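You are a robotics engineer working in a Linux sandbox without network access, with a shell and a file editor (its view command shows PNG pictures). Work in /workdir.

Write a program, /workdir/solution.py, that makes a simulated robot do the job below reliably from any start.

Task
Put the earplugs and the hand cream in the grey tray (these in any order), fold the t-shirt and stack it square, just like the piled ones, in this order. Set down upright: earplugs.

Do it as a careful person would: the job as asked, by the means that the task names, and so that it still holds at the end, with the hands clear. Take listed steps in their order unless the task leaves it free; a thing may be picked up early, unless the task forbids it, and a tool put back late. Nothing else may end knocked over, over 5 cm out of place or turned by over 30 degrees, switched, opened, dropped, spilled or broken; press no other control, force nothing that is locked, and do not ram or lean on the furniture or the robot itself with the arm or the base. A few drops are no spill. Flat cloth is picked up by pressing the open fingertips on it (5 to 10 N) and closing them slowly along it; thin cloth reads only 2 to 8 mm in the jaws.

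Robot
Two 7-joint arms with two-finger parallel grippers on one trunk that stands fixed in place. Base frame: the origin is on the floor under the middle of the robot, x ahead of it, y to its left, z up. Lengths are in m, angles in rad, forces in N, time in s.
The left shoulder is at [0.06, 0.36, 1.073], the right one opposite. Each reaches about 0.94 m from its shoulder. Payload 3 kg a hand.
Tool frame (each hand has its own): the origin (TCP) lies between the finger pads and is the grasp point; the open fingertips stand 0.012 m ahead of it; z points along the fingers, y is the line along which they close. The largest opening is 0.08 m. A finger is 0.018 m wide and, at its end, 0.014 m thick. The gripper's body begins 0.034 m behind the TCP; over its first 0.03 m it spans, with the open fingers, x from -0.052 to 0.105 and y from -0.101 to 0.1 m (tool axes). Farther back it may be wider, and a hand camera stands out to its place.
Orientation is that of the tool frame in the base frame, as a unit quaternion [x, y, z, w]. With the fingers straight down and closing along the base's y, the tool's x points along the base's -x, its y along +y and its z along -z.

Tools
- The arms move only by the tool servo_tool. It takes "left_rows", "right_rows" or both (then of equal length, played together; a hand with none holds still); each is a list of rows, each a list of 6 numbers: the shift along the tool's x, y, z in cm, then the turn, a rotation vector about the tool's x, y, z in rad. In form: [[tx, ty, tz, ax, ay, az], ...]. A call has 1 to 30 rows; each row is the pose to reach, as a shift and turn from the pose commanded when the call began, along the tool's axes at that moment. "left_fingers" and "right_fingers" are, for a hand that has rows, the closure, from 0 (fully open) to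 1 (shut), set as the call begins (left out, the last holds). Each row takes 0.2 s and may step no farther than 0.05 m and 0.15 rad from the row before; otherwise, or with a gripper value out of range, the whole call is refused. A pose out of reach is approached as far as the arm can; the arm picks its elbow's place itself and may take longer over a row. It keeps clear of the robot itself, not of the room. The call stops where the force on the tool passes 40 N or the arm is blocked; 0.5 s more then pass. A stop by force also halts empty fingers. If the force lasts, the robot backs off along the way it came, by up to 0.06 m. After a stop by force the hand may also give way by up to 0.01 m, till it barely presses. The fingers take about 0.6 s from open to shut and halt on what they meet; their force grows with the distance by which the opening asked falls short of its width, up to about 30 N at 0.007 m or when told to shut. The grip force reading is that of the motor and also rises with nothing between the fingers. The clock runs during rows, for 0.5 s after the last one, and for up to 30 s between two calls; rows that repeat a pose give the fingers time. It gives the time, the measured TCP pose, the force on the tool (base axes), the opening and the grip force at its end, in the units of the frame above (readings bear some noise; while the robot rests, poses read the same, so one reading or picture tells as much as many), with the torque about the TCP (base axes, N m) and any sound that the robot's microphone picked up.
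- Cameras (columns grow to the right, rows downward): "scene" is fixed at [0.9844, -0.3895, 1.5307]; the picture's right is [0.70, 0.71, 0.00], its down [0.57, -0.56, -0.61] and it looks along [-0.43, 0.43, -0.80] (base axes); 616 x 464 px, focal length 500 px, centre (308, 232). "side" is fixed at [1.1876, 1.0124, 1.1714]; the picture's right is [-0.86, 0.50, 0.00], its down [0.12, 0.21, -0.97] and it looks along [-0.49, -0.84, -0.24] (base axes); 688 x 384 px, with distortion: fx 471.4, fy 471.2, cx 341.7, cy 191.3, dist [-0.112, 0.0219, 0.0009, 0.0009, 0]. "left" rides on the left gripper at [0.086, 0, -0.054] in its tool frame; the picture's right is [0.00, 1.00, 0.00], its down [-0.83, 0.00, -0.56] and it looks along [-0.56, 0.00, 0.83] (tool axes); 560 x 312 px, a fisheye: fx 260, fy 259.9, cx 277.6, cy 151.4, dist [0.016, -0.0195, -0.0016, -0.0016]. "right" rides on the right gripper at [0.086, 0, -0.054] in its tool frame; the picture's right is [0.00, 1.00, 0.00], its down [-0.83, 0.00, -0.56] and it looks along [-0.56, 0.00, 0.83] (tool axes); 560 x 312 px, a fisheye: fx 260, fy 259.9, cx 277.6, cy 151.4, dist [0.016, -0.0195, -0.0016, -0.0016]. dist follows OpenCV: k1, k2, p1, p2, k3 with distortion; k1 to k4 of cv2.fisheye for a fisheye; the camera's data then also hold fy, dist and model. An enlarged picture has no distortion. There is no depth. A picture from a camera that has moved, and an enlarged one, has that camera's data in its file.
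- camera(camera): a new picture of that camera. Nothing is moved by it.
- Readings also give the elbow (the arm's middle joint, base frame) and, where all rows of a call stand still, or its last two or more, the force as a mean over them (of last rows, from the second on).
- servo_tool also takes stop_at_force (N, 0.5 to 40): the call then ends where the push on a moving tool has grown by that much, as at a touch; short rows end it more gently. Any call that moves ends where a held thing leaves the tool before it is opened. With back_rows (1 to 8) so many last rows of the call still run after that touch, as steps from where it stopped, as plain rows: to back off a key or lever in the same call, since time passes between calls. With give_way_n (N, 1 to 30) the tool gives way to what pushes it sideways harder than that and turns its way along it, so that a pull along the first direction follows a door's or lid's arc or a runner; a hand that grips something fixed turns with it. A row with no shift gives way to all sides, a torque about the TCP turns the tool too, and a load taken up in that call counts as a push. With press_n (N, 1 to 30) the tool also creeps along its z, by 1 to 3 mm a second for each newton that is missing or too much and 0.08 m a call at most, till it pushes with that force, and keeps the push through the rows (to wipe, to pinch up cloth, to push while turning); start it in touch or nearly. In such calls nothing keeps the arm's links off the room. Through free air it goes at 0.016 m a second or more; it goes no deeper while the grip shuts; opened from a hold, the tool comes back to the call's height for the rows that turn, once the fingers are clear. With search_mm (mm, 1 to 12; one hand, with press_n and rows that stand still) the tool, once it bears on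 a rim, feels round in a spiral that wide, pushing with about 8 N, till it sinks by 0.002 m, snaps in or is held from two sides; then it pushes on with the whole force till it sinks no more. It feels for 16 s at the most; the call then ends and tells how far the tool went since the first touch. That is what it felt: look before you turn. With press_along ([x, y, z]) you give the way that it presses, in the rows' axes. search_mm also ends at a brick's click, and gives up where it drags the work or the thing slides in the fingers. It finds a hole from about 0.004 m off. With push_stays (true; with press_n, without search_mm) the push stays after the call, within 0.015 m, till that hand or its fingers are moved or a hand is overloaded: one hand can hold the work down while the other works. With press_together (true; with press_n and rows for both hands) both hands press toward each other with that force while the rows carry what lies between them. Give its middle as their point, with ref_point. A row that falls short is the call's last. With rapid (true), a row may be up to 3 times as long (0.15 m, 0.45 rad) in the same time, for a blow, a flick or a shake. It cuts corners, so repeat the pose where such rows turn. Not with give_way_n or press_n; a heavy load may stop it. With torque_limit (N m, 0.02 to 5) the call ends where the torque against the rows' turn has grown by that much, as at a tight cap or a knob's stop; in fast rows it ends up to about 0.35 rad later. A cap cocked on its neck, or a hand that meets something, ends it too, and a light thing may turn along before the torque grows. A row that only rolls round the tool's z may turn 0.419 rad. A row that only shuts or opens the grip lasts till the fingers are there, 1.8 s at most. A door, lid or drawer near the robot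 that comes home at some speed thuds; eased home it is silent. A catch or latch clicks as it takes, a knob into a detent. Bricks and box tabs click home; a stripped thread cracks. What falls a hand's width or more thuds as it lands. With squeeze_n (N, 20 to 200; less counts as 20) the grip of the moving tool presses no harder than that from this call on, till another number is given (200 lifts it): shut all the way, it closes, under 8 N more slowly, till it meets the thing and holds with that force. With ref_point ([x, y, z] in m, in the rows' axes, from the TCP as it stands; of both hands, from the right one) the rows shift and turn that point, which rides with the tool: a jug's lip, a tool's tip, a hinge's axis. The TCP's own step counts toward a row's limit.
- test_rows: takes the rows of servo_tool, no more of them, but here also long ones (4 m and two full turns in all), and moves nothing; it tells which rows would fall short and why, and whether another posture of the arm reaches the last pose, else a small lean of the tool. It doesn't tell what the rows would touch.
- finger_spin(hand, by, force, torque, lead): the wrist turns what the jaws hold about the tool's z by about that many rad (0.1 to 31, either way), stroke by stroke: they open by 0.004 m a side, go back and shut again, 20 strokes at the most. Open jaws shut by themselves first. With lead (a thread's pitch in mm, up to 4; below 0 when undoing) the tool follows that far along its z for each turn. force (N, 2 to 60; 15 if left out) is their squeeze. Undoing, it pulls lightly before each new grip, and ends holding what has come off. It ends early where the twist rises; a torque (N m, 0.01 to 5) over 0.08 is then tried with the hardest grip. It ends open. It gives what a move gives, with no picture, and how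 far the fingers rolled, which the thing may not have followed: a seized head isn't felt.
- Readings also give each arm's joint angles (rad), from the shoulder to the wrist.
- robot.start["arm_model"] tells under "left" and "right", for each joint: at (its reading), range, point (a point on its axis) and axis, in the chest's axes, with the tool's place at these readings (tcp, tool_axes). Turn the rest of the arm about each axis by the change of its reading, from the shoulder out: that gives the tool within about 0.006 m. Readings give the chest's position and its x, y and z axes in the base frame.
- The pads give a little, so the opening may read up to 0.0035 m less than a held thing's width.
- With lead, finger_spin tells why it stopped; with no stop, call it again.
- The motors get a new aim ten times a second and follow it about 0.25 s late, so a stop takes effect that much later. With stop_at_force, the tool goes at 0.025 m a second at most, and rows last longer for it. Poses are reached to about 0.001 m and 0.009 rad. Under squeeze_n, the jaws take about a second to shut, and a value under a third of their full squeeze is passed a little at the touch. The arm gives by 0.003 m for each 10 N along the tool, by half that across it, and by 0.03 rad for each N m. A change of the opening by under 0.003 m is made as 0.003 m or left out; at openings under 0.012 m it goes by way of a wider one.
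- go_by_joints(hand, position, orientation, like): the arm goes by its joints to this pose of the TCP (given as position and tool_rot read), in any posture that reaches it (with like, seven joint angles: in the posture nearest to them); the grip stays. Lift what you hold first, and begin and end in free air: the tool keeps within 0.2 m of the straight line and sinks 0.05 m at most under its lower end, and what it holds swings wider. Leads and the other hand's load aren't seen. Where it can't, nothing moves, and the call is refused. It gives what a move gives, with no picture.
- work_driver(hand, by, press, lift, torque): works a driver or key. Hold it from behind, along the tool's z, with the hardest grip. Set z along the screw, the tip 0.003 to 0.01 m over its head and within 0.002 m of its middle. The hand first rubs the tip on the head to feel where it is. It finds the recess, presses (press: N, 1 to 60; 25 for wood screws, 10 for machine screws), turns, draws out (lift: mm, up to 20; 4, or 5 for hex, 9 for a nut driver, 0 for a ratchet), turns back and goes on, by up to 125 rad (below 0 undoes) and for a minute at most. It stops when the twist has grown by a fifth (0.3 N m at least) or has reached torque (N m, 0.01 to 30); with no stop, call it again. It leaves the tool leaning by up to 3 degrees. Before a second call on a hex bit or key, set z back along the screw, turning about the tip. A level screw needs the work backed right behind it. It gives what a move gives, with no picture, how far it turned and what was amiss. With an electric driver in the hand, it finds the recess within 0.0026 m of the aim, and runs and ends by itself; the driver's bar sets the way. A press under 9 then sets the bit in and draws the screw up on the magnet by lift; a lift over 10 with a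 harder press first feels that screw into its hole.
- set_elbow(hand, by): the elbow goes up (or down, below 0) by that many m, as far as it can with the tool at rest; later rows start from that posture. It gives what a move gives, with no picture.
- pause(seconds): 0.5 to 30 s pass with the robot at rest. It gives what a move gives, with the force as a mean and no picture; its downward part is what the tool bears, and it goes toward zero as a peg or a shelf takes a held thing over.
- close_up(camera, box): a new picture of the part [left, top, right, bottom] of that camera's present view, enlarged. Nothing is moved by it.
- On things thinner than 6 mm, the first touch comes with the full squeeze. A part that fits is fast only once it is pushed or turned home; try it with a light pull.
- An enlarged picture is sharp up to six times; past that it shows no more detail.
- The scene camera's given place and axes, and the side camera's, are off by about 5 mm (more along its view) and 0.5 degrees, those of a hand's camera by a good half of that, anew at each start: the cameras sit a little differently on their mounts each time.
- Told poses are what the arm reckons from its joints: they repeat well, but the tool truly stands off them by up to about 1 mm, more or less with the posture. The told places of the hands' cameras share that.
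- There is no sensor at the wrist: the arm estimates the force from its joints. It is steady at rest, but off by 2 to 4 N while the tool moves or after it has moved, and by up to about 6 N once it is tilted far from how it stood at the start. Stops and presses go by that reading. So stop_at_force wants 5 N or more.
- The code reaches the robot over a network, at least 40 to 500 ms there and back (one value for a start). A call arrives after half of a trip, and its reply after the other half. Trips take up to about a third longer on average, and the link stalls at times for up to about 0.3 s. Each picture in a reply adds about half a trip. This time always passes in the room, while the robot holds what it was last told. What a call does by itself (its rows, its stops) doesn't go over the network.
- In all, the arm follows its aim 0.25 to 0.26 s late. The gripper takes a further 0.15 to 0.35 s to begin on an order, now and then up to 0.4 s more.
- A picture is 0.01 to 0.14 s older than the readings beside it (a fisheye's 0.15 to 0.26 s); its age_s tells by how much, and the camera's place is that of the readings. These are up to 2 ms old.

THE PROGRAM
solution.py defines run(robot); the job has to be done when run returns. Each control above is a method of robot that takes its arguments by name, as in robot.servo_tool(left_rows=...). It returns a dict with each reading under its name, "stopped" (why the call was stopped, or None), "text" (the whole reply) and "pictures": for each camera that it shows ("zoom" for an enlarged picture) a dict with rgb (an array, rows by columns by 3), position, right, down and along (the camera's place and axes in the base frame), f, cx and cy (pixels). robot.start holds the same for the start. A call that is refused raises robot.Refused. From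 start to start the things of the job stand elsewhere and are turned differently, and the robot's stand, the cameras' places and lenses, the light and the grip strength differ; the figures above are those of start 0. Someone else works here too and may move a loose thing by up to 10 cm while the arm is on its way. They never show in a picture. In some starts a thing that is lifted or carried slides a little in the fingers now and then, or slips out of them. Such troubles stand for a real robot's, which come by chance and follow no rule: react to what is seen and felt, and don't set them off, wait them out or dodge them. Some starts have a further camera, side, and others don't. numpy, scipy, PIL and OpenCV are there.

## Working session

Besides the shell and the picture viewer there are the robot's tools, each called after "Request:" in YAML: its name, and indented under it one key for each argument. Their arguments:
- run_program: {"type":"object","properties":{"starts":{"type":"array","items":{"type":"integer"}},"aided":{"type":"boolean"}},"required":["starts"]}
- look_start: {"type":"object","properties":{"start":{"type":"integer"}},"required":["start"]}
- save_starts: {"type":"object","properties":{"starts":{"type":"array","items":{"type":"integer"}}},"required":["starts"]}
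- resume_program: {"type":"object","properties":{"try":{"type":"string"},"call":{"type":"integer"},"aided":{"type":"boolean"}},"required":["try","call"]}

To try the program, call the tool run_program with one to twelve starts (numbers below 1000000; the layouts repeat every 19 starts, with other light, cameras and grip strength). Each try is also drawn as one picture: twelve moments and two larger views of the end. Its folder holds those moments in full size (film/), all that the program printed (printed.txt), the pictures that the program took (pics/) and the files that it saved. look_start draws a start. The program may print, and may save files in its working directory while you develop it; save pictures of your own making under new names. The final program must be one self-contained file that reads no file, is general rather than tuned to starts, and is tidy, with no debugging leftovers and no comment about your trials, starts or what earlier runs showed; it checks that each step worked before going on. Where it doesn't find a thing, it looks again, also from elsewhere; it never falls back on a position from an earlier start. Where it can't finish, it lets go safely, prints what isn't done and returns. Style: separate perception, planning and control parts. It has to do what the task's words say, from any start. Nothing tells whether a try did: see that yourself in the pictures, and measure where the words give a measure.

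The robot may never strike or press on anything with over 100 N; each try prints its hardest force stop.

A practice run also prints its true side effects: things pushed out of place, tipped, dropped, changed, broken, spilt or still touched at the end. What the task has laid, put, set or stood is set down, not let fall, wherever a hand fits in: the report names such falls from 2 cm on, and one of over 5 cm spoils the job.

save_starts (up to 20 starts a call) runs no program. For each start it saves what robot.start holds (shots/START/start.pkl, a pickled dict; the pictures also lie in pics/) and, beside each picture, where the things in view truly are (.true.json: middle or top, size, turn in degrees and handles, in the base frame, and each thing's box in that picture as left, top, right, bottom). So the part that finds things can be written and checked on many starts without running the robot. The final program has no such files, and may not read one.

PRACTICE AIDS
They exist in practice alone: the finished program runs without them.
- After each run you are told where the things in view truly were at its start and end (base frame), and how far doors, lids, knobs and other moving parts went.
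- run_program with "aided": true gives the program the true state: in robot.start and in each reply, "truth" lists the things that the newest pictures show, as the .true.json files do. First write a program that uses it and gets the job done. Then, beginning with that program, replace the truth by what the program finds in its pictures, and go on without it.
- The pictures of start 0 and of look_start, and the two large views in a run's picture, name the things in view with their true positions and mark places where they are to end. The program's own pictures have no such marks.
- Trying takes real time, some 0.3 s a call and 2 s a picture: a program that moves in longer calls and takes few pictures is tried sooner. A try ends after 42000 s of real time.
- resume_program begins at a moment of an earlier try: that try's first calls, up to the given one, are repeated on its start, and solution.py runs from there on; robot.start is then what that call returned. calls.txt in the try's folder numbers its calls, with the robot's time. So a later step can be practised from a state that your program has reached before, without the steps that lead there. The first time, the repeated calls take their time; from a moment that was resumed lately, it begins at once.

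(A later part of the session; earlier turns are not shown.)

```bash
cd /workdir && wc -l src/*.py dev/*.py && cat build.sh && cat src/a_base.py
```

```text
    90 src/a_base.py
   411 src/b_see.py
   164 src/c_plan.py
    99 src/d_ctl.py
   394 src/e_job.py
    23 dev/caps.py
    17 dev/dry.py
     6 dev/dry2.py
    37 dev/dry3.py
    25 dev/e1.py
    12 dev/e10.py
     6 dev/e11.py
    56 dev/e12.py
    20 dev/e13.py
    18 dev/e14.py
    14 dev/e15.py
    31 dev/e16.py
    75 dev/e17.py
    74 dev/e18.py
    17 dev/e19.py
    23 dev/e2.py
    15 dev/e20.py
    14 dev/e21.py
    17 dev/e22.py
    13 dev/e3.py
    21 dev/e4.py
    12 dev/e5.py
     8 dev/e6.py
    17 dev/e7.py
    37 dev/e8.py
    17 dev/e9.py
    57 dev/geo.py
   317 dev/lib0.py
    21 dev/m.py
    19 dev/mm.py
    75 dev/mock.py
     7 dev/o.py
    13 dev/om.py
     3 dev/r_full.py
     7 dev/r_jars.py
    22 dev/r_tip.py
    22 dev/search.py
    37 dev/see.py
    42 dev/views.py
    89 dev/wrap.py
  2514 total
#!/bin/bash
# build.sh [dev-file]
cd /workdir
if [ -z "$1" ]; then cat src/[a-e]_*.py > solution.py; else cat src/[a-e]_*.py dev/wrap.py dev/$1.py > solution.py; fi
python3 -m py_compile solution.py && wc -l solution.py
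"""Put two jars into a tray, then fold a t-shirt and stack it on a pile of folded ones.

The shirt is spread by its cuffs, turned over by its hem, folded in half by its shoulders and
folded in thirds as it is laid on the pile. That takes both hands and a clear table, so the tray
is slid aside and the pile is slid within reach of both arms; both are put back afterwards.

Lengths are in metres, in the base frame; angles on the table are in degrees from x towards y.
"""
from collections import namedtuple

import cv2
import numpy as np
from scipy.optimize import least_squares
from scipy.spatial.transform import Rotation

HANDS = ("left", "right")
SHOULDER = {"left": np.array([0.06, 0.36, 1.073]), "right": np.array([0.06, -0.36, 1.073])}
FINGERTIP = 0.012
FULL_OPENING = 0.08

Pose = namedtuple("Pose", "point axes")
Place = namedtuple("Place", "centre angle")
Bench = namedtuple("Bench", "z front left")
Jar = namedtuple("Jar", "name colour bands radius height grip slot turn must_stand")
Lie = namedtuple("Lie", "centre angle tip")
Box = namedtuple("Box", "place length width")
Outline = namedtuple("Outline", "map find_ends reaches tolerance notch")
Corner = namedtuple("Corner", "point turn inward index")
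Swing = namedtuple("Swing", "rows pace poses")

# bands: heights between which the side is coloured; grip: height of the grasp;
# slot: preferred place along the tray; turn: the hand's yaw against the tray when setting down.
JARS = (Jar("hand cream", "green", ((0.002, 0.030),), 0.026, 0.030,
            grip=0.022, slot=-0.015, turn=-90, must_stand=False),
        Jar("earplugs", "orange", ((0.005, 0.017), (0.026, 0.034), (0.039, 0.047)), 0.0225, 0.047,
            grip=0.037, slot=0.046, turn=0, must_stand=True))
TRAY_LENGTH, TRAY_WIDTH, TRAY_HEIGHT, TRAY_WALL = 0.167, 0.096, 0.025, 0.004
ROUGH_BENCH_HEIGHT = 0.74
ROUGH_PILE_HEIGHT = 0.035


class Trouble(Exception):
    """A step did not work."""


# ------------------------------------------------------------------------------------ geometry

def unit(angle):
    angle = np.radians(angle)
    return np.stack([np.cos(angle), np.sin(angle)], -1)


def heading(vector):
    vector = np.asarray(vector)
    return np.degrees(np.arctan2(vector[..., 1], vector[..., 0]))


def wrap(angle, period=360):
    return (angle + period / 2) % period - period / 2


def cross(a, b):
    return a[..., 0] * b[..., 1] - a[..., 1] * b[..., 0]


def distance(a, b):
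    return np.linalg.norm(np.subtract(a, b), axis=-1)


def lifted(xy, z):
    xy = np.asarray(xy, float)
    return np.concatenate([xy, np.full(xy.shape[:-1] + (1,), z)], -1)


def spot(place, along, across):
    """The point that lies so far along and to the left of a place."""
    along, across = np.asarray(along)[..., None], np.asarray(across)[..., None]
    return place.centre + along * unit(place.angle) + across * unit(place.angle + 90)


def local(place, points):
    """The inverse of spot: distances along and to the left."""
    offset = np.asarray(points) - place.centre
    return offset @ unit(place.angle), offset @ unit(place.angle + 90)


def rectangle(place, length, width):
    return spot(place, np.array([1, -1, -1, 1]) * length / 2, np.array([1, 1, -1, -1]) * width / 2)
```

```bash
cd /workdir && cat src/b_see.py
```

```text
# ---------------------------------------------------------------------------------- perception

class Picture:
    """A hand camera's picture, as maps that are positive where a colour shows."""

    def __init__(self, data, opening, z, mount_shift=(0, 0, 0)):
        self.data = data
        self.axes = np.array([data["right"], data["down"], data["along"]], float)
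        self.eye = data["position"] + np.asarray(mount_shift) @ self.axes
        rgb = data["rgb"].astype(np.float32) + 3
        self.maps = {"seen": self._clear_view(opening).astype(np.float32), "rgb": rgb}
        table = self.sample("rgb", lifted(Grid((0.56, 1.1), (-0.9, 0.5), 0.01).points, z)).reshape(-1, 3)
        table = table[np.isfinite(table[:, 0])]
        if len(table) < 20:
            table = rgb.reshape(-1, 3)
        white = np.median(table[table.sum(1) >= np.percentile(table.sum(1), 70)], 0)
        red, green, blue = np.moveaxis(rgb / white, -1, 0)
        self.maps["blue"] = np.minimum(blue - 1.45 * red, blue - 1.1 * green)
        self.maps["orange"] = np.minimum.reduce([red - 1.12 * green, red - 1.22 * blue, 3 * green - red])
        self.maps["green"] = np.minimum(green - 1.35 * red, green - 1.2 * blue)
        self.maps["light"] = (red + green + blue) / 3

    def _clear_view(self, opening):
        """The pixels that lie inside the lens circle and are not hidden by the fingers."""
        data = self.data
        rows, columns = np.indices(data["rgb"].shape[:2])
        u, v = (columns - data["cx"]) / data["f"], (rows - data["cy"]) / data["f"]
        between_fingers = (abs(u) < 4 * opening - 0.06) & (v < 0.48)
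        return (np.hypot(u, v) < 1.04) & ((v < 0.2) | between_fingers) & (rows > 0)

    def pixels(self, points):
        data = self.data
        x, y, z = np.moveaxis((points - self.eye) @ self.axes.T, -1, 0)
        radius = np.hypot(x, y) + 1e-9
        angle = np.minimum(np.arctan2(radius, z), 1.3)
        scale = angle * np.polyval([*data["dist"][::-1], 1], angle ** 2) / radius
        return data["cx"] + data["f"] * x * scale, data["cy"] + data["fy"] * y * scale

    def sample(self, name, points):
        """A map's values at a two-dimensional array of points; nan where they are out of view."""
        u, v = (c.astype(np.float32) for c in self.pixels(points))
        values = cv2.remap(self.maps[name].astype(np.float32), u, v, cv2.INTER_LINEAR)
        values[cv2.remap(self.maps["seen"], u, v, cv2.INTER_LINEAR) < 0.99] = np.nan
        return values

    def shadow(self, points, z):
        """Where points appear on the level plane at height z."""
        offset = points - self.eye
        return (self.eye + offset * (z - self.eye[2]) / offset[..., 2:])[..., :2]


class Grid:
    """A raster over a part of the table, with x along its rows and y down its columns."""

    def __init__(self, xs, ys, cell):
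        self.origin, self.cell = np.array([xs[0], ys[0]]), cell
        self.points = np.stack(np.meshgrid(np.arange(*xs, cell), np.arange(*ys, cell)), -1)
        self.x, self.y = self.points[..., 0], self.points[..., 1]

    @classmethod
    def around(cls, centre, reach, cell):
        return cls((centre[0] - reach, centre[0] + reach), (centre[1] - reach, centre[1] + reach), cell)

    def view(self, pictures, name, z):
        """A map seen from above; the nearest camera counts most."""
        total, weights = 0, 1e-12
        for picture in pictures:
            values = picture.sample(name, lifted(self.points, z))
            weight = np.isfinite(values) * np.exp(-distance(self.points, picture.eye[:2]) / 0.06)
            total, weights = total + weight * np.nan_to_num(values), weights + weight
        return np.where(weights > 1e-11, total / weights, np.nan)

    def hull(self, points):
        """The mask of the points' convex hull."""
        corners = cv2.convexHull(np.round((points - self.origin) / self.cell * 16).astype(np.int32))
        return cv2.fillConvexPoly(np.zeros(self.x.shape, np.uint8), corners, 1, shift=4) > 0

    def _disc(self, size):
        return cv2.getStructuringElement(cv2.MORPH_ELLIPSE, (int(size / self.cell) | 1,) * 2)

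    def opened(self, mask, size):
        return cv2.morphologyEx(mask.astype(np.uint8), cv2.MORPH_OPEN, self._disc(size)) > 0

    def grown(self, mask, by):
        return cv2.dilate(mask.astype(np.uint8), self._disc(2 * by)) > 0

    def outlines(self, mask, least_area):
        """The anticlockwise outlines of a mask's patches, largest first."""
        found = cv2.findContours(mask.astype(np.uint8), cv2.RETR_EXTERNAL, cv2.CHAIN_APPROX_NONE)[0]
        found = [self.origin + self.cell * contour[::-1, 0] for contour in found]
        return sorted((line for line in found if area(line) > least_area), key=area, reverse=True)


def area(outline):
    return cross(outline, np.roll(outline, -1, 0)).sum() / 2


def bounding_box(outline):
    centre, (length, width), angle = cv2.minAreaRect(outline.astype(np.float32))
    if width > length:
        length, width, angle = width, length, angle + 90
    return Box(Place(np.array(centre), wrap(angle, 180)), length, width)


def climb(score, start, steps, rounds=5):
    """The parameters near start with the best score, by a search with halving steps."""
    best, top = np.array(start, float), score(start)
    moves = np.vstack([np.diag(steps), -np.diag(steps)])
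    for _ in range(rounds):
        for _ in range(20):
            scores = [score(best + move) for move in moves]
            if max(scores) <= top:
                break
            best, top = best + moves[np.argmax(scores)], max(scores)
        moves = moves / 2
    return best


def find_mount_shift(picture, tool):
    """How far the camera sits from its told place, in its own axes, going by the open pads."""
    pads = tool.point + np.array([[0.0007, side * FULL_OPENING / 2, 0.0176] for side in (-1, 1)]) @ tool.axes.T
    value = picture.data["rgb"].max(2).astype(np.float32)
    value /= np.percentile(value[100:200], 90)
    seen = []
    for side, u, v in zip((-1, 1), *picture.pixels(pads)):
        left, top = int(u) - 55 + 12 * side, int(v) - 25
        window = cv2.resize(value[top:top + 80, left:left + 110], None, fx=4, fy=4)
        dark = cv2.morphologyEx((window < 0.33).astype(np.uint8), cv2.MORPH_OPEN, np.ones((25, 25), np.uint8))
        count, labels, stats, _ = cv2.connectedComponentsWithStats(dark)
        if count < 2:
            return None
        pad = labels == 1 + np.argmax(stats[1:, cv2.CC_STAT_AREA])
        inner = np.flatnonzero(pad.any(0))[0 if side > 0 else -1]
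        tip = np.median(pad.take(inner + side * np.arange(50, 90, 4), 1, mode="clip").argmax(0))
        seen.append([left + inner / 4, top + tip / 4])

    def misfit(shift):
        return np.transpose(picture.pixels(pads - shift @ picture.axes)).ravel() - np.ravel(seen)

    fit = least_squares(misfit, np.zeros(3), x_scale=0.001)
    return fit.x if abs(fit.fun).max() < 1.5 and np.linalg.norm(fit.x) < 0.015 else None


def find_bench(pictures, z):
    """The table's front and left edges: long straight steps from its bright top to the floor."""
    grid = Grid((0.4, 0.85), (-0.3, 0.9), 0.002)
    light = grid.view(pictures, "light", z)
    rise = np.nan_to_num(light[:, 4:] - light[:, :-4]).clip(-0.15, 0.15).mean(0)
    front = grid.x[0, 2 + middle_of_peak(rise)]
    fall = np.nan_to_num(light[:-4] - light[4:]).clip(-0.15, 0.15)[:, grid.x[0] > front].mean(1)
    left = grid.y[2 + middle_of_peak(fall), 0]
    return Bench(z, front, left) if min(rise.max(), fall.max()) > 0.04 else None


def middle_of_peak(values):
    return np.argmax(np.convolve(values, [1, 2, 3, 2, 1], "same"))


def bench_grid(bench, cell):
    return Grid((bench.front + 0.004, 1.1), (-1.05, bench.left - 0.004), cell)


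def find_bare_spot(pictures, bench):
    """The bare spot near the left arm that lies farthest from every thing on the table."""
    grid = bench_grid(bench, 0.005)
    taken = grid.opened(~(grid.view(pictures, "light", bench.z) > 0.8), 0.015)
    room = cv2.distanceTransform((~taken).astype(np.uint8), cv2.DIST_L2, 3) * grid.cell
    handy = (grid.x > bench.front + 0.03) & (grid.y < bench.left - 0.03)
    handy &= distance(grid.points, SHOULDER["left"][:2]) < 0.76
    return grid.points.reshape(-1, 2)[np.argmax(room * handy)]


def jar_skin(jar):
    """Points on the coloured parts of a jar, from its middle, and their normals scaled by area."""
    cell = 0.002
    around = unit(np.arange(0, 360, np.degrees(cell / jar.radius)))
    heights = np.concatenate([np.arange(low + cell / 2, high, cell) for low, high in jar.bands])
    lid = Grid.around((0, 0), jar.radius, cell).points.reshape(-1, 2)
    lid = lid[distance(lid, 0) < jar.radius]
    points = np.vstack([lifted(lid, jar.height), *(lifted(jar.radius * around, height) for height in heights)])
    normals = np.vstack([lifted(0 * lid, 1), *[lifted(around, 0)] * len(heights)])
    return points - [0, 0, jar.height / 2], normals * cell ** 2


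def find_jar(picture, bench, jar):
    """How a jar lies, or None: it is tipped by 0, 90 or 180 degrees, its lid toward the angle."""
    grid, middle = bench_grid(bench, 0.002), bench.z + jar.height / 2
    behind = picture.shadow(lifted(grid.points, middle), bench.z)
    on_bench = (behind[..., 0] > bench.front) & (behind[..., 1] < bench.left - 0.01)
    mask = grid.grown(grid.opened((grid.view([picture], jar.colour, middle) > 0.01) & on_bench, 0.004), 0.006)
    boxes = [bounding_box(patch) for patch in grid.outlines(mask, jar.radius ** 2)]
    boxes = [box for box in boxes if box.width > 0.018 and box.length < 0.16]
    points, normals = jar_skin(jar)

    def agreement(tip, x, y, angle=0):
        """How much of the jar's colour would show where it is seen, and how much in all."""
        turn = Rotation.from_euler("yz", (tip, angle), degrees=True).as_matrix()
        skin = points @ turn.T + (x, y, bench.z + jar.radius if tip == 90 else middle)
        sight = picture.eye - skin
        shown = ((normals @ turn.T * sight).sum(1) / distance(sight, 0) ** 3).clip(0)
        return shown @ np.nan_to_num(picture.sample(jar.colour, skin[None])[0] / 0.12).clip(-1, 1), shown.sum()

    def fit(tip, *start):
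        return tip, *climb(lambda place: agreement(tip, *place)[0], start, [0.006, 0.006, 12][:len(start)], 4)

    for centre in (box.place.centre for box in boxes[:2]):
        best = fit(0, *centre)
        if jar.must_stand and np.divide(*agreement(*best)) < 0.75:
            fits = [best, *(fit(90, *centre, angle) for angle in range(0, 360, 45)),
                    *(fit(180, *centre + 0.01 * unit(angle)) for angle in range(0, 360, 90))]
            best = max(fits, key=lambda lie: agreement(*lie)[0])
        note("jar", jar.name, np.array(best), np.divide(*agreement(*best)))
        if np.divide(*agreement(*best)) > 0.25:
            return Lie(np.array(best[1:3]), wrap(best[3]) if best[0] == 90 else 0, best[0])
    return None


def fit_box(picture, guess, kind, foot, top, resize=False):
    """Fit a box that stands between two heights to its outline; also gives the share that fits."""
    (centre, angle), length, width = guess
    for reach in kind.reaches:
        offsets = np.arange(-reach, reach, 0.001)
        slopes, misses, in_view = [], [], 0
        for side, (depth, span) in enumerate([(length, width), (width, length)] * 2):
            edge = Place(centre + unit(angle + 90 * side) * depth / 2, angle + 90 * side)
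            stations = np.linspace(-0.42, 0.42, 19)
            stations = span * stations[abs(stations) >= kind.notch * (side == 0)]
            faces_camera = local(edge, picture.eye[:2])[0] > 0
            points = lifted(spot(edge, offsets[None], stations[:, None]), foot if faces_camera else top)
            for station, profile in zip(stations, picture.sample(kind.map, points)):
                in_view += np.isfinite(profile[abs(offsets) < 0.006]).all()
                ends = kind.find_ends(profile)
                if len(ends):
                    slopes.append([*unit(edge.angle), -station, resize * (1 - side % 2) / 2, resize * (side % 2) / 2])
                    misses.append(min(offsets[ends] + 0.0005, key=abs))
        if len(misses) < 18:
            return guess, 0
        slopes, misses, weights = np.array(slopes), np.array(misses), np.ones(len(misses))
        for _ in range(15):
            change = np.linalg.solve(slopes.T * weights @ slopes + 1e-6 * np.eye(5), slopes.T * weights @ misses)
            weights = 1 / (1 + ((slopes @ change - misses) / kind.tolerance) ** 2)
        centre, angle = centre + change[:2], angle + np.degrees(change[2])
        length, width = length + change[3], width + change[4]
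    return Box(Place(centre, angle), length, width), (weights > 0.3).sum() / max(in_view, 32)


def best_fit(picture, guesses, kind, foot, top):
    """The best of the fits from several guesses, or None if none is good."""
    best, best_share = None, 0.55
    for guess in guesses:
        box, share = fit_box(picture, guess, kind, foot, top)
        if share > best_share:
            best, best_share = box, share
        if share > 0.8:
            break
    return best


def variations(box, shift):
    centre, angle = box.place
    changes = [(0, 0), (0, 20), (0, -20)] + [(shift * unit(way), 0) for way in (0, 90, 180, 270)]
    return [box._replace(place=Place(centre + move, angle + turn)) for move, turn in changes]


def cloth_ends(blue):
    """Where cloth gives way to something else along a profile."""
    return [i for i in np.flatnonzero((blue[:-1] > 0) & (blue[1:] <= 0))
            if (blue[max(i - 8, 0):i] > 0).all() and not (blue[i + 1:i + 8] > 0).any()]


def wall_ends(light):
    """Where a dark wall gives way to the table along a profile."""
    step = np.nan_to_num((light[5:] - light[:-5]) * (light[:-5] < 0.8 * light[5:]) * (light[5:] > 0.55))
    return [np.argmax(step) + 2] if step.max() > 0.1 else []


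PILE_OUTLINE = Outline("blue", cloth_ends, reaches=(0.07, 0.045, 0.03, 0.02), tolerance=0.004, notch=0.28)
TRAY_OUTLINE = Outline("light", wall_ends, reaches=(0.035, 0.02, 0.01), tolerance=0.002, notch=0)


def find_tray(picture, bench):
    """The tray's place, or None."""
    grid = bench_grid(bench, 0.002)
    coloured = np.any([grid.view([picture], name, bench.z) > 0 for name in ("blue", "orange", "green")], 0)
    dark = (grid.view([picture], "light", bench.z) < 0.58) & ~grid.grown(grid.opened(coloured, 0.006), 0.01)
    guesses = [guess for patch in grid.outlines(grid.grown(dark, 0.006), 0.004)[:3]
               for guess in variations(Box(bounding_box(patch).place, TRAY_LENGTH, TRAY_WIDTH), 0.03)]
    tray = best_fit(picture, guesses, TRAY_OUTLINE, bench.z, bench.z + TRAY_HEIGHT)
    return tray and tray.place._replace(angle=wrap(tray.place.angle, 180))


def cloth_outlines(pictures, bench, height, grid=None, pile=None):
    """The outlines of the blue cloth, seen at a height above the table, without the pile."""
    grid = grid or Grid((bench.front - 0.05, 1.15), (-1.05, 0.6), 0.002)
    mask = grid.view(pictures, "blue", bench.z + height) > 0
    if pile:
        top = lifted(rectangle(pile.place, pile.length + 0.04, pile.width + 0.02), bench.z + ROUGH_PILE_HEIGHT)
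        seen = [picture.shadow(top, bench.z + height) for picture in pictures[-1:]]
        mask &= ~grid.hull(np.vstack([top[:, :2], *seen]))
    return grid.outlines(grid.opened(mask, 2.5 * grid.cell), 0.01)


def follow_pile(picture, bench, guess, height=ROUGH_PILE_HEIGHT):
    """A pile of known size near where it is expected, or None."""
    return best_fit(picture, variations(guess, 0.07), PILE_OUTLINE, bench.z + 0.008, bench.z + height)


def find_pile(picture, bench):
    """The pile: the patch of cloth that fills a rectangle. Its angle points to the collar."""
    for outline in cloth_outlines([picture], bench, ROUGH_PILE_HEIGHT):
        place, length, width = bounding_box(outline)
        if area(outline) > 0.85 * length * width and 0.2 < width and length < 0.45:
            along, across = local(place, outline)
            middle = along[abs(across) < 0.02]
            if middle.max() + middle.min() > 0:
                place = place._replace(angle=wrap(place.angle + 180))
            pile, share = fit_box(picture, Box(place, length, width), PILE_OUTLINE,
                                  bench.z + 0.008, bench.z + ROUGH_PILE_HEIGHT, resize=True)
            if share > 0.6:
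                return pile
    return None


def evenly(outline, spacing=0.002):
    """An outline, lightly smoothed, with evenly spaced points."""
    smooth = np.mean([np.roll(outline, shift, 0) for shift in range(-2, 3)], 0)
    closed = np.vstack([smooth, smooth[:1]])
    way = np.r_[0, np.cumsum(distance(closed[1:], closed[:-1]))]
    stations = np.arange(0, way[-1], spacing)
    return np.stack([np.interp(stations, way, closed[:, axis]) for axis in (0, 1)], -1)


def corners(line, scale, least_turn):
    """The convex corners of an evenly spaced outline, judged over legs of the given length."""
    leg = max(2, round(scale / distance(line[0], line[1])))
    before, after = line - np.roll(line, leg, 0), np.roll(line, -leg, 0) - line
    turn = wrap(heading(after) - heading(before))
    peak = np.max([np.roll(turn, shift) for shift in range(-leg, leg + 1)], 0)
    return [Corner(line[i], turn[i], heading(before[i]) + turn[i] / 2 + 90, i)
            for i in np.flatnonzero((turn >= peak) & (turn > least_turn))]


def corner_pairs(line, found, shortest, longest):
    """Pairs of corners on the side facing the robot, with the outline's depth between them."""
    for left in found:
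        for right in found:
            span = right.point - left.point
            if shortest < np.linalg.norm(span) < longest and abs(wrap(heading(span) + 90)) < 30:
                place = Place((left.point + right.point) / 2, wrap(heading(span) + 90))
                between = np.roll(line, -left.index, 0)[:(right.index - left.index) % len(line)]
                yield place, np.linalg.norm(span), local(place, between)[0]


def find_cuffs(outline):
    """The two cuffs of the dropped shirt: the corner nearest to the robot and the one beside it."""
    line = evenly(outline, 0.001)
    blunt = corners(line, 0.03, 55)
    if not blunt:
        return None
    first = min(blunt, key=lambda corner: corner.point[0])
    beside = [corner for corner in corners(line, 0.009, 30) if 0.07 < distance(corner.point, first.point) < 0.16]
    if not beside:
        return None
    return sorted([first, max(beside, key=lambda corner: corner.turn)], key=lambda corner: -corner.point[1])


def find_hem(outline):
    """The straight edge that faces the robot: the place of its middle and its length."""
    line = evenly(outline)
    edges = [(place, length) for place, length, depth in corner_pairs(line, corners(line, 0.04, 50), 0.38, 0.56)
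             if abs(depth).max() < 0.025]
    return min(edges, key=lambda edge: edge[0].centre[0], default=None)


def find_collar(outline):
    """The place midway between the collar's two tips, with the angle that points down the shirt."""
    line = evenly(outline)
    necks = [place for place, _, depth in corner_pairs(line, corners(line, 0.02, 25), 0.12, 0.19)
             if 0.007 < depth.max() < 0.06 and depth.min() > -0.006]
    return min(necks, key=lambda place: place.centre[0], default=None)


def extent(outline, place, across, band=0.006):
    """How far along a place the outline begins and ends at a distance to its left."""
    along, side = local(place, outline)
    along = along[abs(side - across) < band]
    return (along.min(), along.max()) if len(along) else (np.nan, np.nan)


def find_laid_hem(pictures, bench, y):
    """How far ahead the hem lies while the hands hold the rest of the shirt above it."""
    grid = Grid((bench.front - 0.04, 0.7), (y - 0.2, y + 0.2), 0.002)
    blue = grid.view(pictures, "blue", bench.z + 0.004)
    ends = [np.flatnonzero((row[:-1] <= 0) & (row[1:] > 0)) for row in blue]
    ends = [grid.x[0, found[-1]] for found in ends if len(found)]
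    hem = np.median(ends) if len(ends) > 20 else bench.front
    return hem if hem > bench.front + 0.004 else bench.front - 0.02


def find_print(pictures, outline, z):
    """The place of the white lettering on the shirt's chest, or None."""
    grid = Grid.around(outline.mean(0), 0.25, 0.002)
    inside = ~grid.grown(~grid.hull(outline), 0.035)
    white = grid.opened(grid.view(pictures, "light", z) > 0.75, 0.004) & inside
    patches = grid.outlines(grid.grown(white, 0.01), 0.004)
    if not patches:
        return None
    place = bounding_box(patches[0]).place
    return place._replace(angle=wrap(place.angle + 90, 180))
```

```bash
cd /workdir && cat src/c_plan.py src/d_ctl.py
```

```text
# ------------------------------------------------------------------------------------ planning

EASY_STRETCH, FULL_STRETCH = 0.69, 0.705
MIDDLE_YAW = {"left": -55, "right": 55}
PILE_GYRATION = (0.125, 0.145, 0.165)


def tool_axes(angles):
    """The axes of a hand from its lean about x and y and its yaw, in radians."""
    turn = Rotation.from_rotvec([*angles[:2], 0]) * Rotation.from_euler("z", angles[2])
    return turn.as_matrix() @ np.diag([-1.0, 1, -1])


def tool_angles(hand, axes):
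    """The inverse of tool_axes, with the yaw counted the way round that this wrist can turn."""
    lean = np.arccos(np.clip(-axes[2, 2], -1, 1)) * unit(heading(axes[:, 2]) - 90)
    yaw = heading(tool_axes([*lean, 0]).T @ axes[:, 0] * [1, -1, 1])
    return np.append(lean, np.radians(wrap(yaw - MIDDLE_YAW[hand]) + MIDDLE_YAW[hand]))


def pose(xy, z, yaw=0, tilt=0, toward=None):
    """A hand pointing down, turned by yaw, its fingers leaning by tilt toward a heading."""
    lean = tilt * unit((yaw if toward is None else toward) - 90)
    return Pose(lifted(xy, z), tool_axes(np.radians([*lean, yaw])))


def shifted(start, by):
    return Pose(start.point + by, start.axes)


def raised(start, by):
    return shifted(start, (0, 0, by))


def stretch(hand, target):
    """The distance from the shoulder to the wrist's centre at a pose."""
    flange = target.point - 0.2104 * target.axes[:, 2] - SHOULDER[hand]
    axial = flange @ target.axes[:, 2]
    return np.hypot(axial, np.linalg.norm(flange - axial * target.axes[:, 2]) - 0.088)


def reaching(hand, xy, z, yaw=None, tilt=0, limit=EASY_STRETCH):
    """A pose that leans away from the shoulder by tilt, or as much more as it takes to get there."""
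    outward = heading(xy - SHOULDER[hand][:2])
    poses = [pose(xy, z, outward if yaw is None else yaw, lean, outward) for lean in range(tilt, 90, 2)]
    stretches = np.array([stretch(hand, target) for target in poses])
    return poses[np.argmax(stretches <= max(limit, stretches.min() + 0.002))]


def abreast(x, y, z, half_span, tilt=0, yaws=(-90, 90)):
    """Both hands side by side, as when they hold up a cloth."""
    return {hand: reaching(hand, np.array([x, y + side * half_span]), z, yaw, tilt)
            for hand, side, yaw in zip(HANDS, (1, -1), yaws)}


def in_line(middle, angle, z, half_span, tilt=0):
    """Both hands on a line; the angle points from the right hand to the left one."""
    return {"left": reaching("left", middle + half_span * unit(angle), z, angle - 180, tilt, 0.70),
            "right": reaching("right", middle - half_span * unit(angle), z, angle + 25, tilt, 0.70)}


def fingertips_at(target, gap):
    """The pose that has the lower edge of its fingertips a gap above the target's point."""
    lean = np.arccos(np.clip(-target.axes[2, 2], -1, 1))
    height = FINGERTIP * np.cos(lean) + 0.009 * np.sin(lean)
    return shifted(target, np.append(-FINGERTIP * target.axes[:2, 2], gap + height))


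def plan_tracks(starts, legs, step):
    """The poses of each hand, row by row. A leg is a Swing or just the poses to go to."""
    paces = {"even": lambda s: s, "soft": lambda s: (1 - np.cos(np.pi * s)) / 2,
             "start": lambda s: 1 - np.cos(np.pi * s / 2), "stop": lambda s: np.sin(np.pi * s / 2)}
    legs = [leg if isinstance(leg, Swing) else Swing(None, "even", leg) for leg in legs]
    tracks = {hand: [starts[hand]] for hand in HANDS if any(hand in leg.poses for leg in legs)}
    for rows, pace, poses in legs:
        ends = {hand: np.array([[*point, *tool_angles(hand, axes)] for point, axes in (track[-1], poses.get(hand, track[-1]))])
                for hand, track in tracks.items()}
        rows = rows or 1 + int(max(max(distance(a[:3], b[:3]) / step, distance(a[3:], b[3:]) / 0.14) for a, b in ends.values()))
        for hand, (start, end) in ends.items():
            way = start + np.outer(paces[pace](np.arange(1, rows + 1) / rows), end - start)
            tracks[hand] += [Pose(row[:3], tool_axes(row[3:])) for row in way]
    return tracks


def in_tray(jar, centre, tray):
    along, across = local(tray, centre)
    return abs(along) < TRAY_LENGTH / 2 - jar.radius + 0.01 and abs(across) < TRAY_WIDTH / 2 - jar.radius + 0.01


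def plan_slot(jar, tray, other, other_centre):
    """The place in the tray where a jar and the fingers fit, with the hand's yaw as its angle."""
    along, across = Grid((-0.052, 0.053), (-0.016, 0.017), 0.002).points.reshape(-1, 2).T
    fingers = 0.02 if jar.turn else 0
    other_along, other_across = local(tray, other_centre)
    room = np.min([TRAY_LENGTH / 2 - TRAY_WALL - abs(along) - jar.radius - fingers,
                   TRAY_WIDTH / 2 - TRAY_WALL - abs(across) - jar.radius,
                   np.hypot((abs(along - other_along) - fingers).clip(0), across - other_across) - jar.radius - other.radius], 0)
    best = np.argmax(room.clip(None, 0.011) - 0.02 * np.hypot(along - jar.slot, across))
    return Place(spot(tray, along[best], across[best]), tray.angle + jar.turn)


def plan_jar_move(centre, slot, z, obstacles):
    """The poses to take a standing jar and to set it down, with the open fingers well clear."""
    best, best_cost = None, np.inf
    for yaw in range(-135, 76, 15):
        for tilt in range(0, 31, 5):
            poses = pose(centre, z, yaw, tilt), pose(slot.centre, z, slot.angle, tilt)
            if max(stretch("left", target) for target in poses) <= FULL_STRETCH:
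                fingers = centre + np.outer([-0.05, 0.05], unit(yaw + 90))
                room = distance(obstacles[:, None], fingers).min(initial=0.035)
                cost = tilt / 1500 + abs(yaw - slot.angle) / 30000 - room
                if cost < best_cost:
                    best, best_cost = poses, cost
                break
    return best


def plan_tray_hold(tray, jars):
    """The point of a long wall, as distances along and across the tray, that is clear of the jars."""
    def cost(point):
        inner_finger = spot(tray, point[0], point[1] / 2)
        room = min(distance(inner_finger, place.centre) - jar.radius for jar, place in jars.items())
        return 0.02 * (point[0] - point[1]) - min(room, 0.02)

    return min(((along, side * (TRAY_WIDTH - TRAY_WALL) / 2) for along in np.linspace(-0.062, 0.02, 9) for side in (1, -1)), key=cost)


def plan_drag(pile, goal, bench, left_limit):
    """Where to press on the pile and the curve to drag that point along, as places of the finger.

    The pile turns about the finger as a trailer does. Curves are tried for several spreads of its
    friction, and the shortest one that ends at the goal's angle for all of them is taken.
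    """
    start = pile.place
    pins = np.array([(0, 0)] + [(0.11 * size * a, 0.08 * size * b) for size in (0.3, 0.6, 1)
                                for a in (-1, 0, 1) for b in (-1, 0, 1) if a or b])
    bends = Grid((-0.36, 0.37), (-0.36, 0.37), 0.04).points.reshape(-1, 2)
    pins, bends = np.repeat(pins, len(bends), 0), np.tile(bends, (len(pins), 1))
    first, last = spot(start, *pins.T), spot(goal, *pins.T)
    s = np.linspace(0, 1, 25)[:, None, None]
    curves = first + s * (last - first) + 2 * s * (1 - s) * bends
    arm, bearing = np.linalg.norm(pins, axis=1), heading(pins)
    angles = [np.full((len(PILE_GYRATION), len(pins)), float(start.angle))]
    for step in np.diff(curves, axis=0):
        lever = arm[:, None] * unit(angles[-1] + bearing)
        angles.append(angles[-1] + np.degrees(cross(lever, step) / (np.square(PILE_GYRATION)[:, None] + arm ** 2)))
    miss = np.mean(wrap(angles[-1] - goal.angle) ** 2, 0)
    angles = np.array(angles)[:, 1]
    centres = curves - arm[:, None] * unit(angles + bearing)
    sweep = centres[..., 1] + abs(unit(angles)[..., ::-1]) @ [pile.length / 2, pile.width / 2]
    excess = [distance(curves, SHOULDER["right"][:2]) - 0.785,
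              bench.front + 0.03 - curves[..., 0],
              min(bench.front + 0.07, start.centre[0]) - centres[..., 0],
              min(start.centre[1], goal.centre[1]) - 0.1 - centres[..., 1],
              sweep - np.maximum(left_limit, np.maximum(sweep[0], sweep[-1]))]
    length = distance(curves[1:], curves[:-1]).sum(0)
    best = np.argmin(miss / 36 + length / 0.12 + arm / 0.2 + 400 * np.clip(excess, 0, None).max(1).sum(0))
    count = int(length[best] / 0.02) + 3
    way = np.r_[0, np.cumsum(distance(curves[1:, best], curves[:-1, best]))] + 1e-6 * np.arange(len(s))
    x, y, angle = (np.interp(np.linspace(0, way[-1], count), way, values)
                   for values in (*curves[:, best].T, angles[:, best]))
    return [Place(np.array(point), turn - angle.mean()) for *point, turn in zip(x, y, angle)]


# ------------------------------------------------------------------------------------- control

class Arms:
    """Moves the two hands and keeps the latest readings."""

    def __init__(self, robot):
        self.robot, self.reading = robot, robot.start

    def pose(self, hand):
        return Pose(np.array(self.reading[hand + "_position"], float),
                    Rotation.from_quat(self.reading[hand + "_tool_rot"]).as_matrix())

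    def opening(self, hand):
        return self.reading[hand + "_opening"]

    def push(self, hand):
        return self.reading[hand + "_ft_force"][2]

    def _servo(self, rows, openings, options):
        call = {hand + "_rows": hand_rows for hand, hand_rows in rows.items()}
        call.update({hand + "_fingers": float(np.clip(1 - opening / FULL_OPENING, 0, 1))
                     for hand, opening in (openings or {}).items() if hand in rows})
        try:
            self.reading = self.robot.servo_tool(**call, **options)
        except self.robot.Refused as refusal:
            raise Trouble(f"a move was refused: {refusal}") from refusal
        return self.reading["stopped"]

    def move(self, *legs, openings=None, step=0.048, **options):
        """Follow the legs. Tells whether a touch that was felt for ended the move."""
        tracks = plan_tracks({hand: self.pose(hand) for hand in HANDS}, legs, step)
        for first in range(0, len(next(iter(tracks.values()))) - 1, 30):
            rows = {}
            for hand, track in tracks.items():
                base = track[first]
                rows[hand] = [[*(100 * (point - base.point) @ base.axes).tolist(),
                               *Rotation.from_matrix(base.axes.T @ axes).as_rotvec().tolist()]
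                              for point, axes in track[first + 1:first + 31]]
            rapid = any(distance(a.point, b.point) > 0.0495 or Rotation.from_matrix(a.axes.T @ b.axes).magnitude() > 0.148
                        for track in tracks.values() for a, b in zip(track[first:first + 30], track[first + 1:]))
            stopped = self._servo(rows, openings, dict(options, rapid=True) if rapid else options)
            if stopped and "stop_at_force" in options:
                return True
            if stopped:
                raise Trouble(f"a move was stopped: {stopped}")
        for hand, track in tracks.items():
            if distance(self.pose(hand).point, track[-1].point) > 0.03:
                raise Trouble(f"the {hand} hand did not get where it should")
        return False

    def stay(self, hands, rows=1, openings=None, **options):
        self._servo({hand: [[0.0] * 6] * rows for hand in hands}, openings, options)

    def set_fingers(self, hands, opening, **options):
        self.stay(hands, openings={hand: opening for hand in hands}, **options)

    def rise(self, hands, by):
        self.move({hand: raised(self.pose(hand), by) for hand in hands})

    def lower(self, hand, z, slack=0.008):
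        """Go straight down to a height or a touch. Tells whether the hand came that near to the height."""
        for force in (5, 9):
            here = self.pose(hand)
            self.move({hand: raised(here, z - here.point[2])}, step=0.005, stop_at_force=force)
            if self.pose(hand).point[2] < z + slack:
                return True
        return False

    def release(self, hands, opening, away=(0, 0, 0.08)):
        self.set_fingers(hands, opening)
        self.move({hand: shifted(self.pose(hand), away) for hand in hands})

    def touch_down(self, hands, force):
        """Creep down until each hand presses on what lies under it."""
        for _ in range(8):
            self.stay(hands, 3, press_n=force)
            if min(self.push(hand) for hand in hands) > force - 2.5:
                return
        raise Trouble("nothing was felt under the fingers")

    def pinch(self, targets, opening=0.04, thickness=0.004, force=7):
        """Press the open fingertips on cloth at the targets and close them along it."""
        contacts = {hand: fingertips_at(target, thickness) for hand, target in targets.items()}
        self.move(*({hand: raised(contact, gap) for hand, contact in contacts.items()} for gap in (0.05, 0.016, 0.005, 0)),
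                  openings={hand: opening for hand in targets})
        self.touch_down(list(targets), force)
        self.set_fingers(list(targets), 0, press_n=force, squeeze_n=200)

    def drag(self, hand, places, top):
        """Press on a thing whose top is about that high and slide it. Tells the height felt."""
        start = pose(places[0].centre, top + FINGERTIP, places[0].angle)
        self.move(*({hand: raised(start, gap)} for gap in (0.07, 0.025, 0.01)), openings={hand: 0.02})
        self.touch_down([hand], 6)
        z = self.pose(hand).point[2]
        self.move(*({hand: pose(place.centre, z, place.angle)} for place in places[1:]), press_n=10)
        self.rise([hand], 0.08)
        return z - FINGERTIP
```

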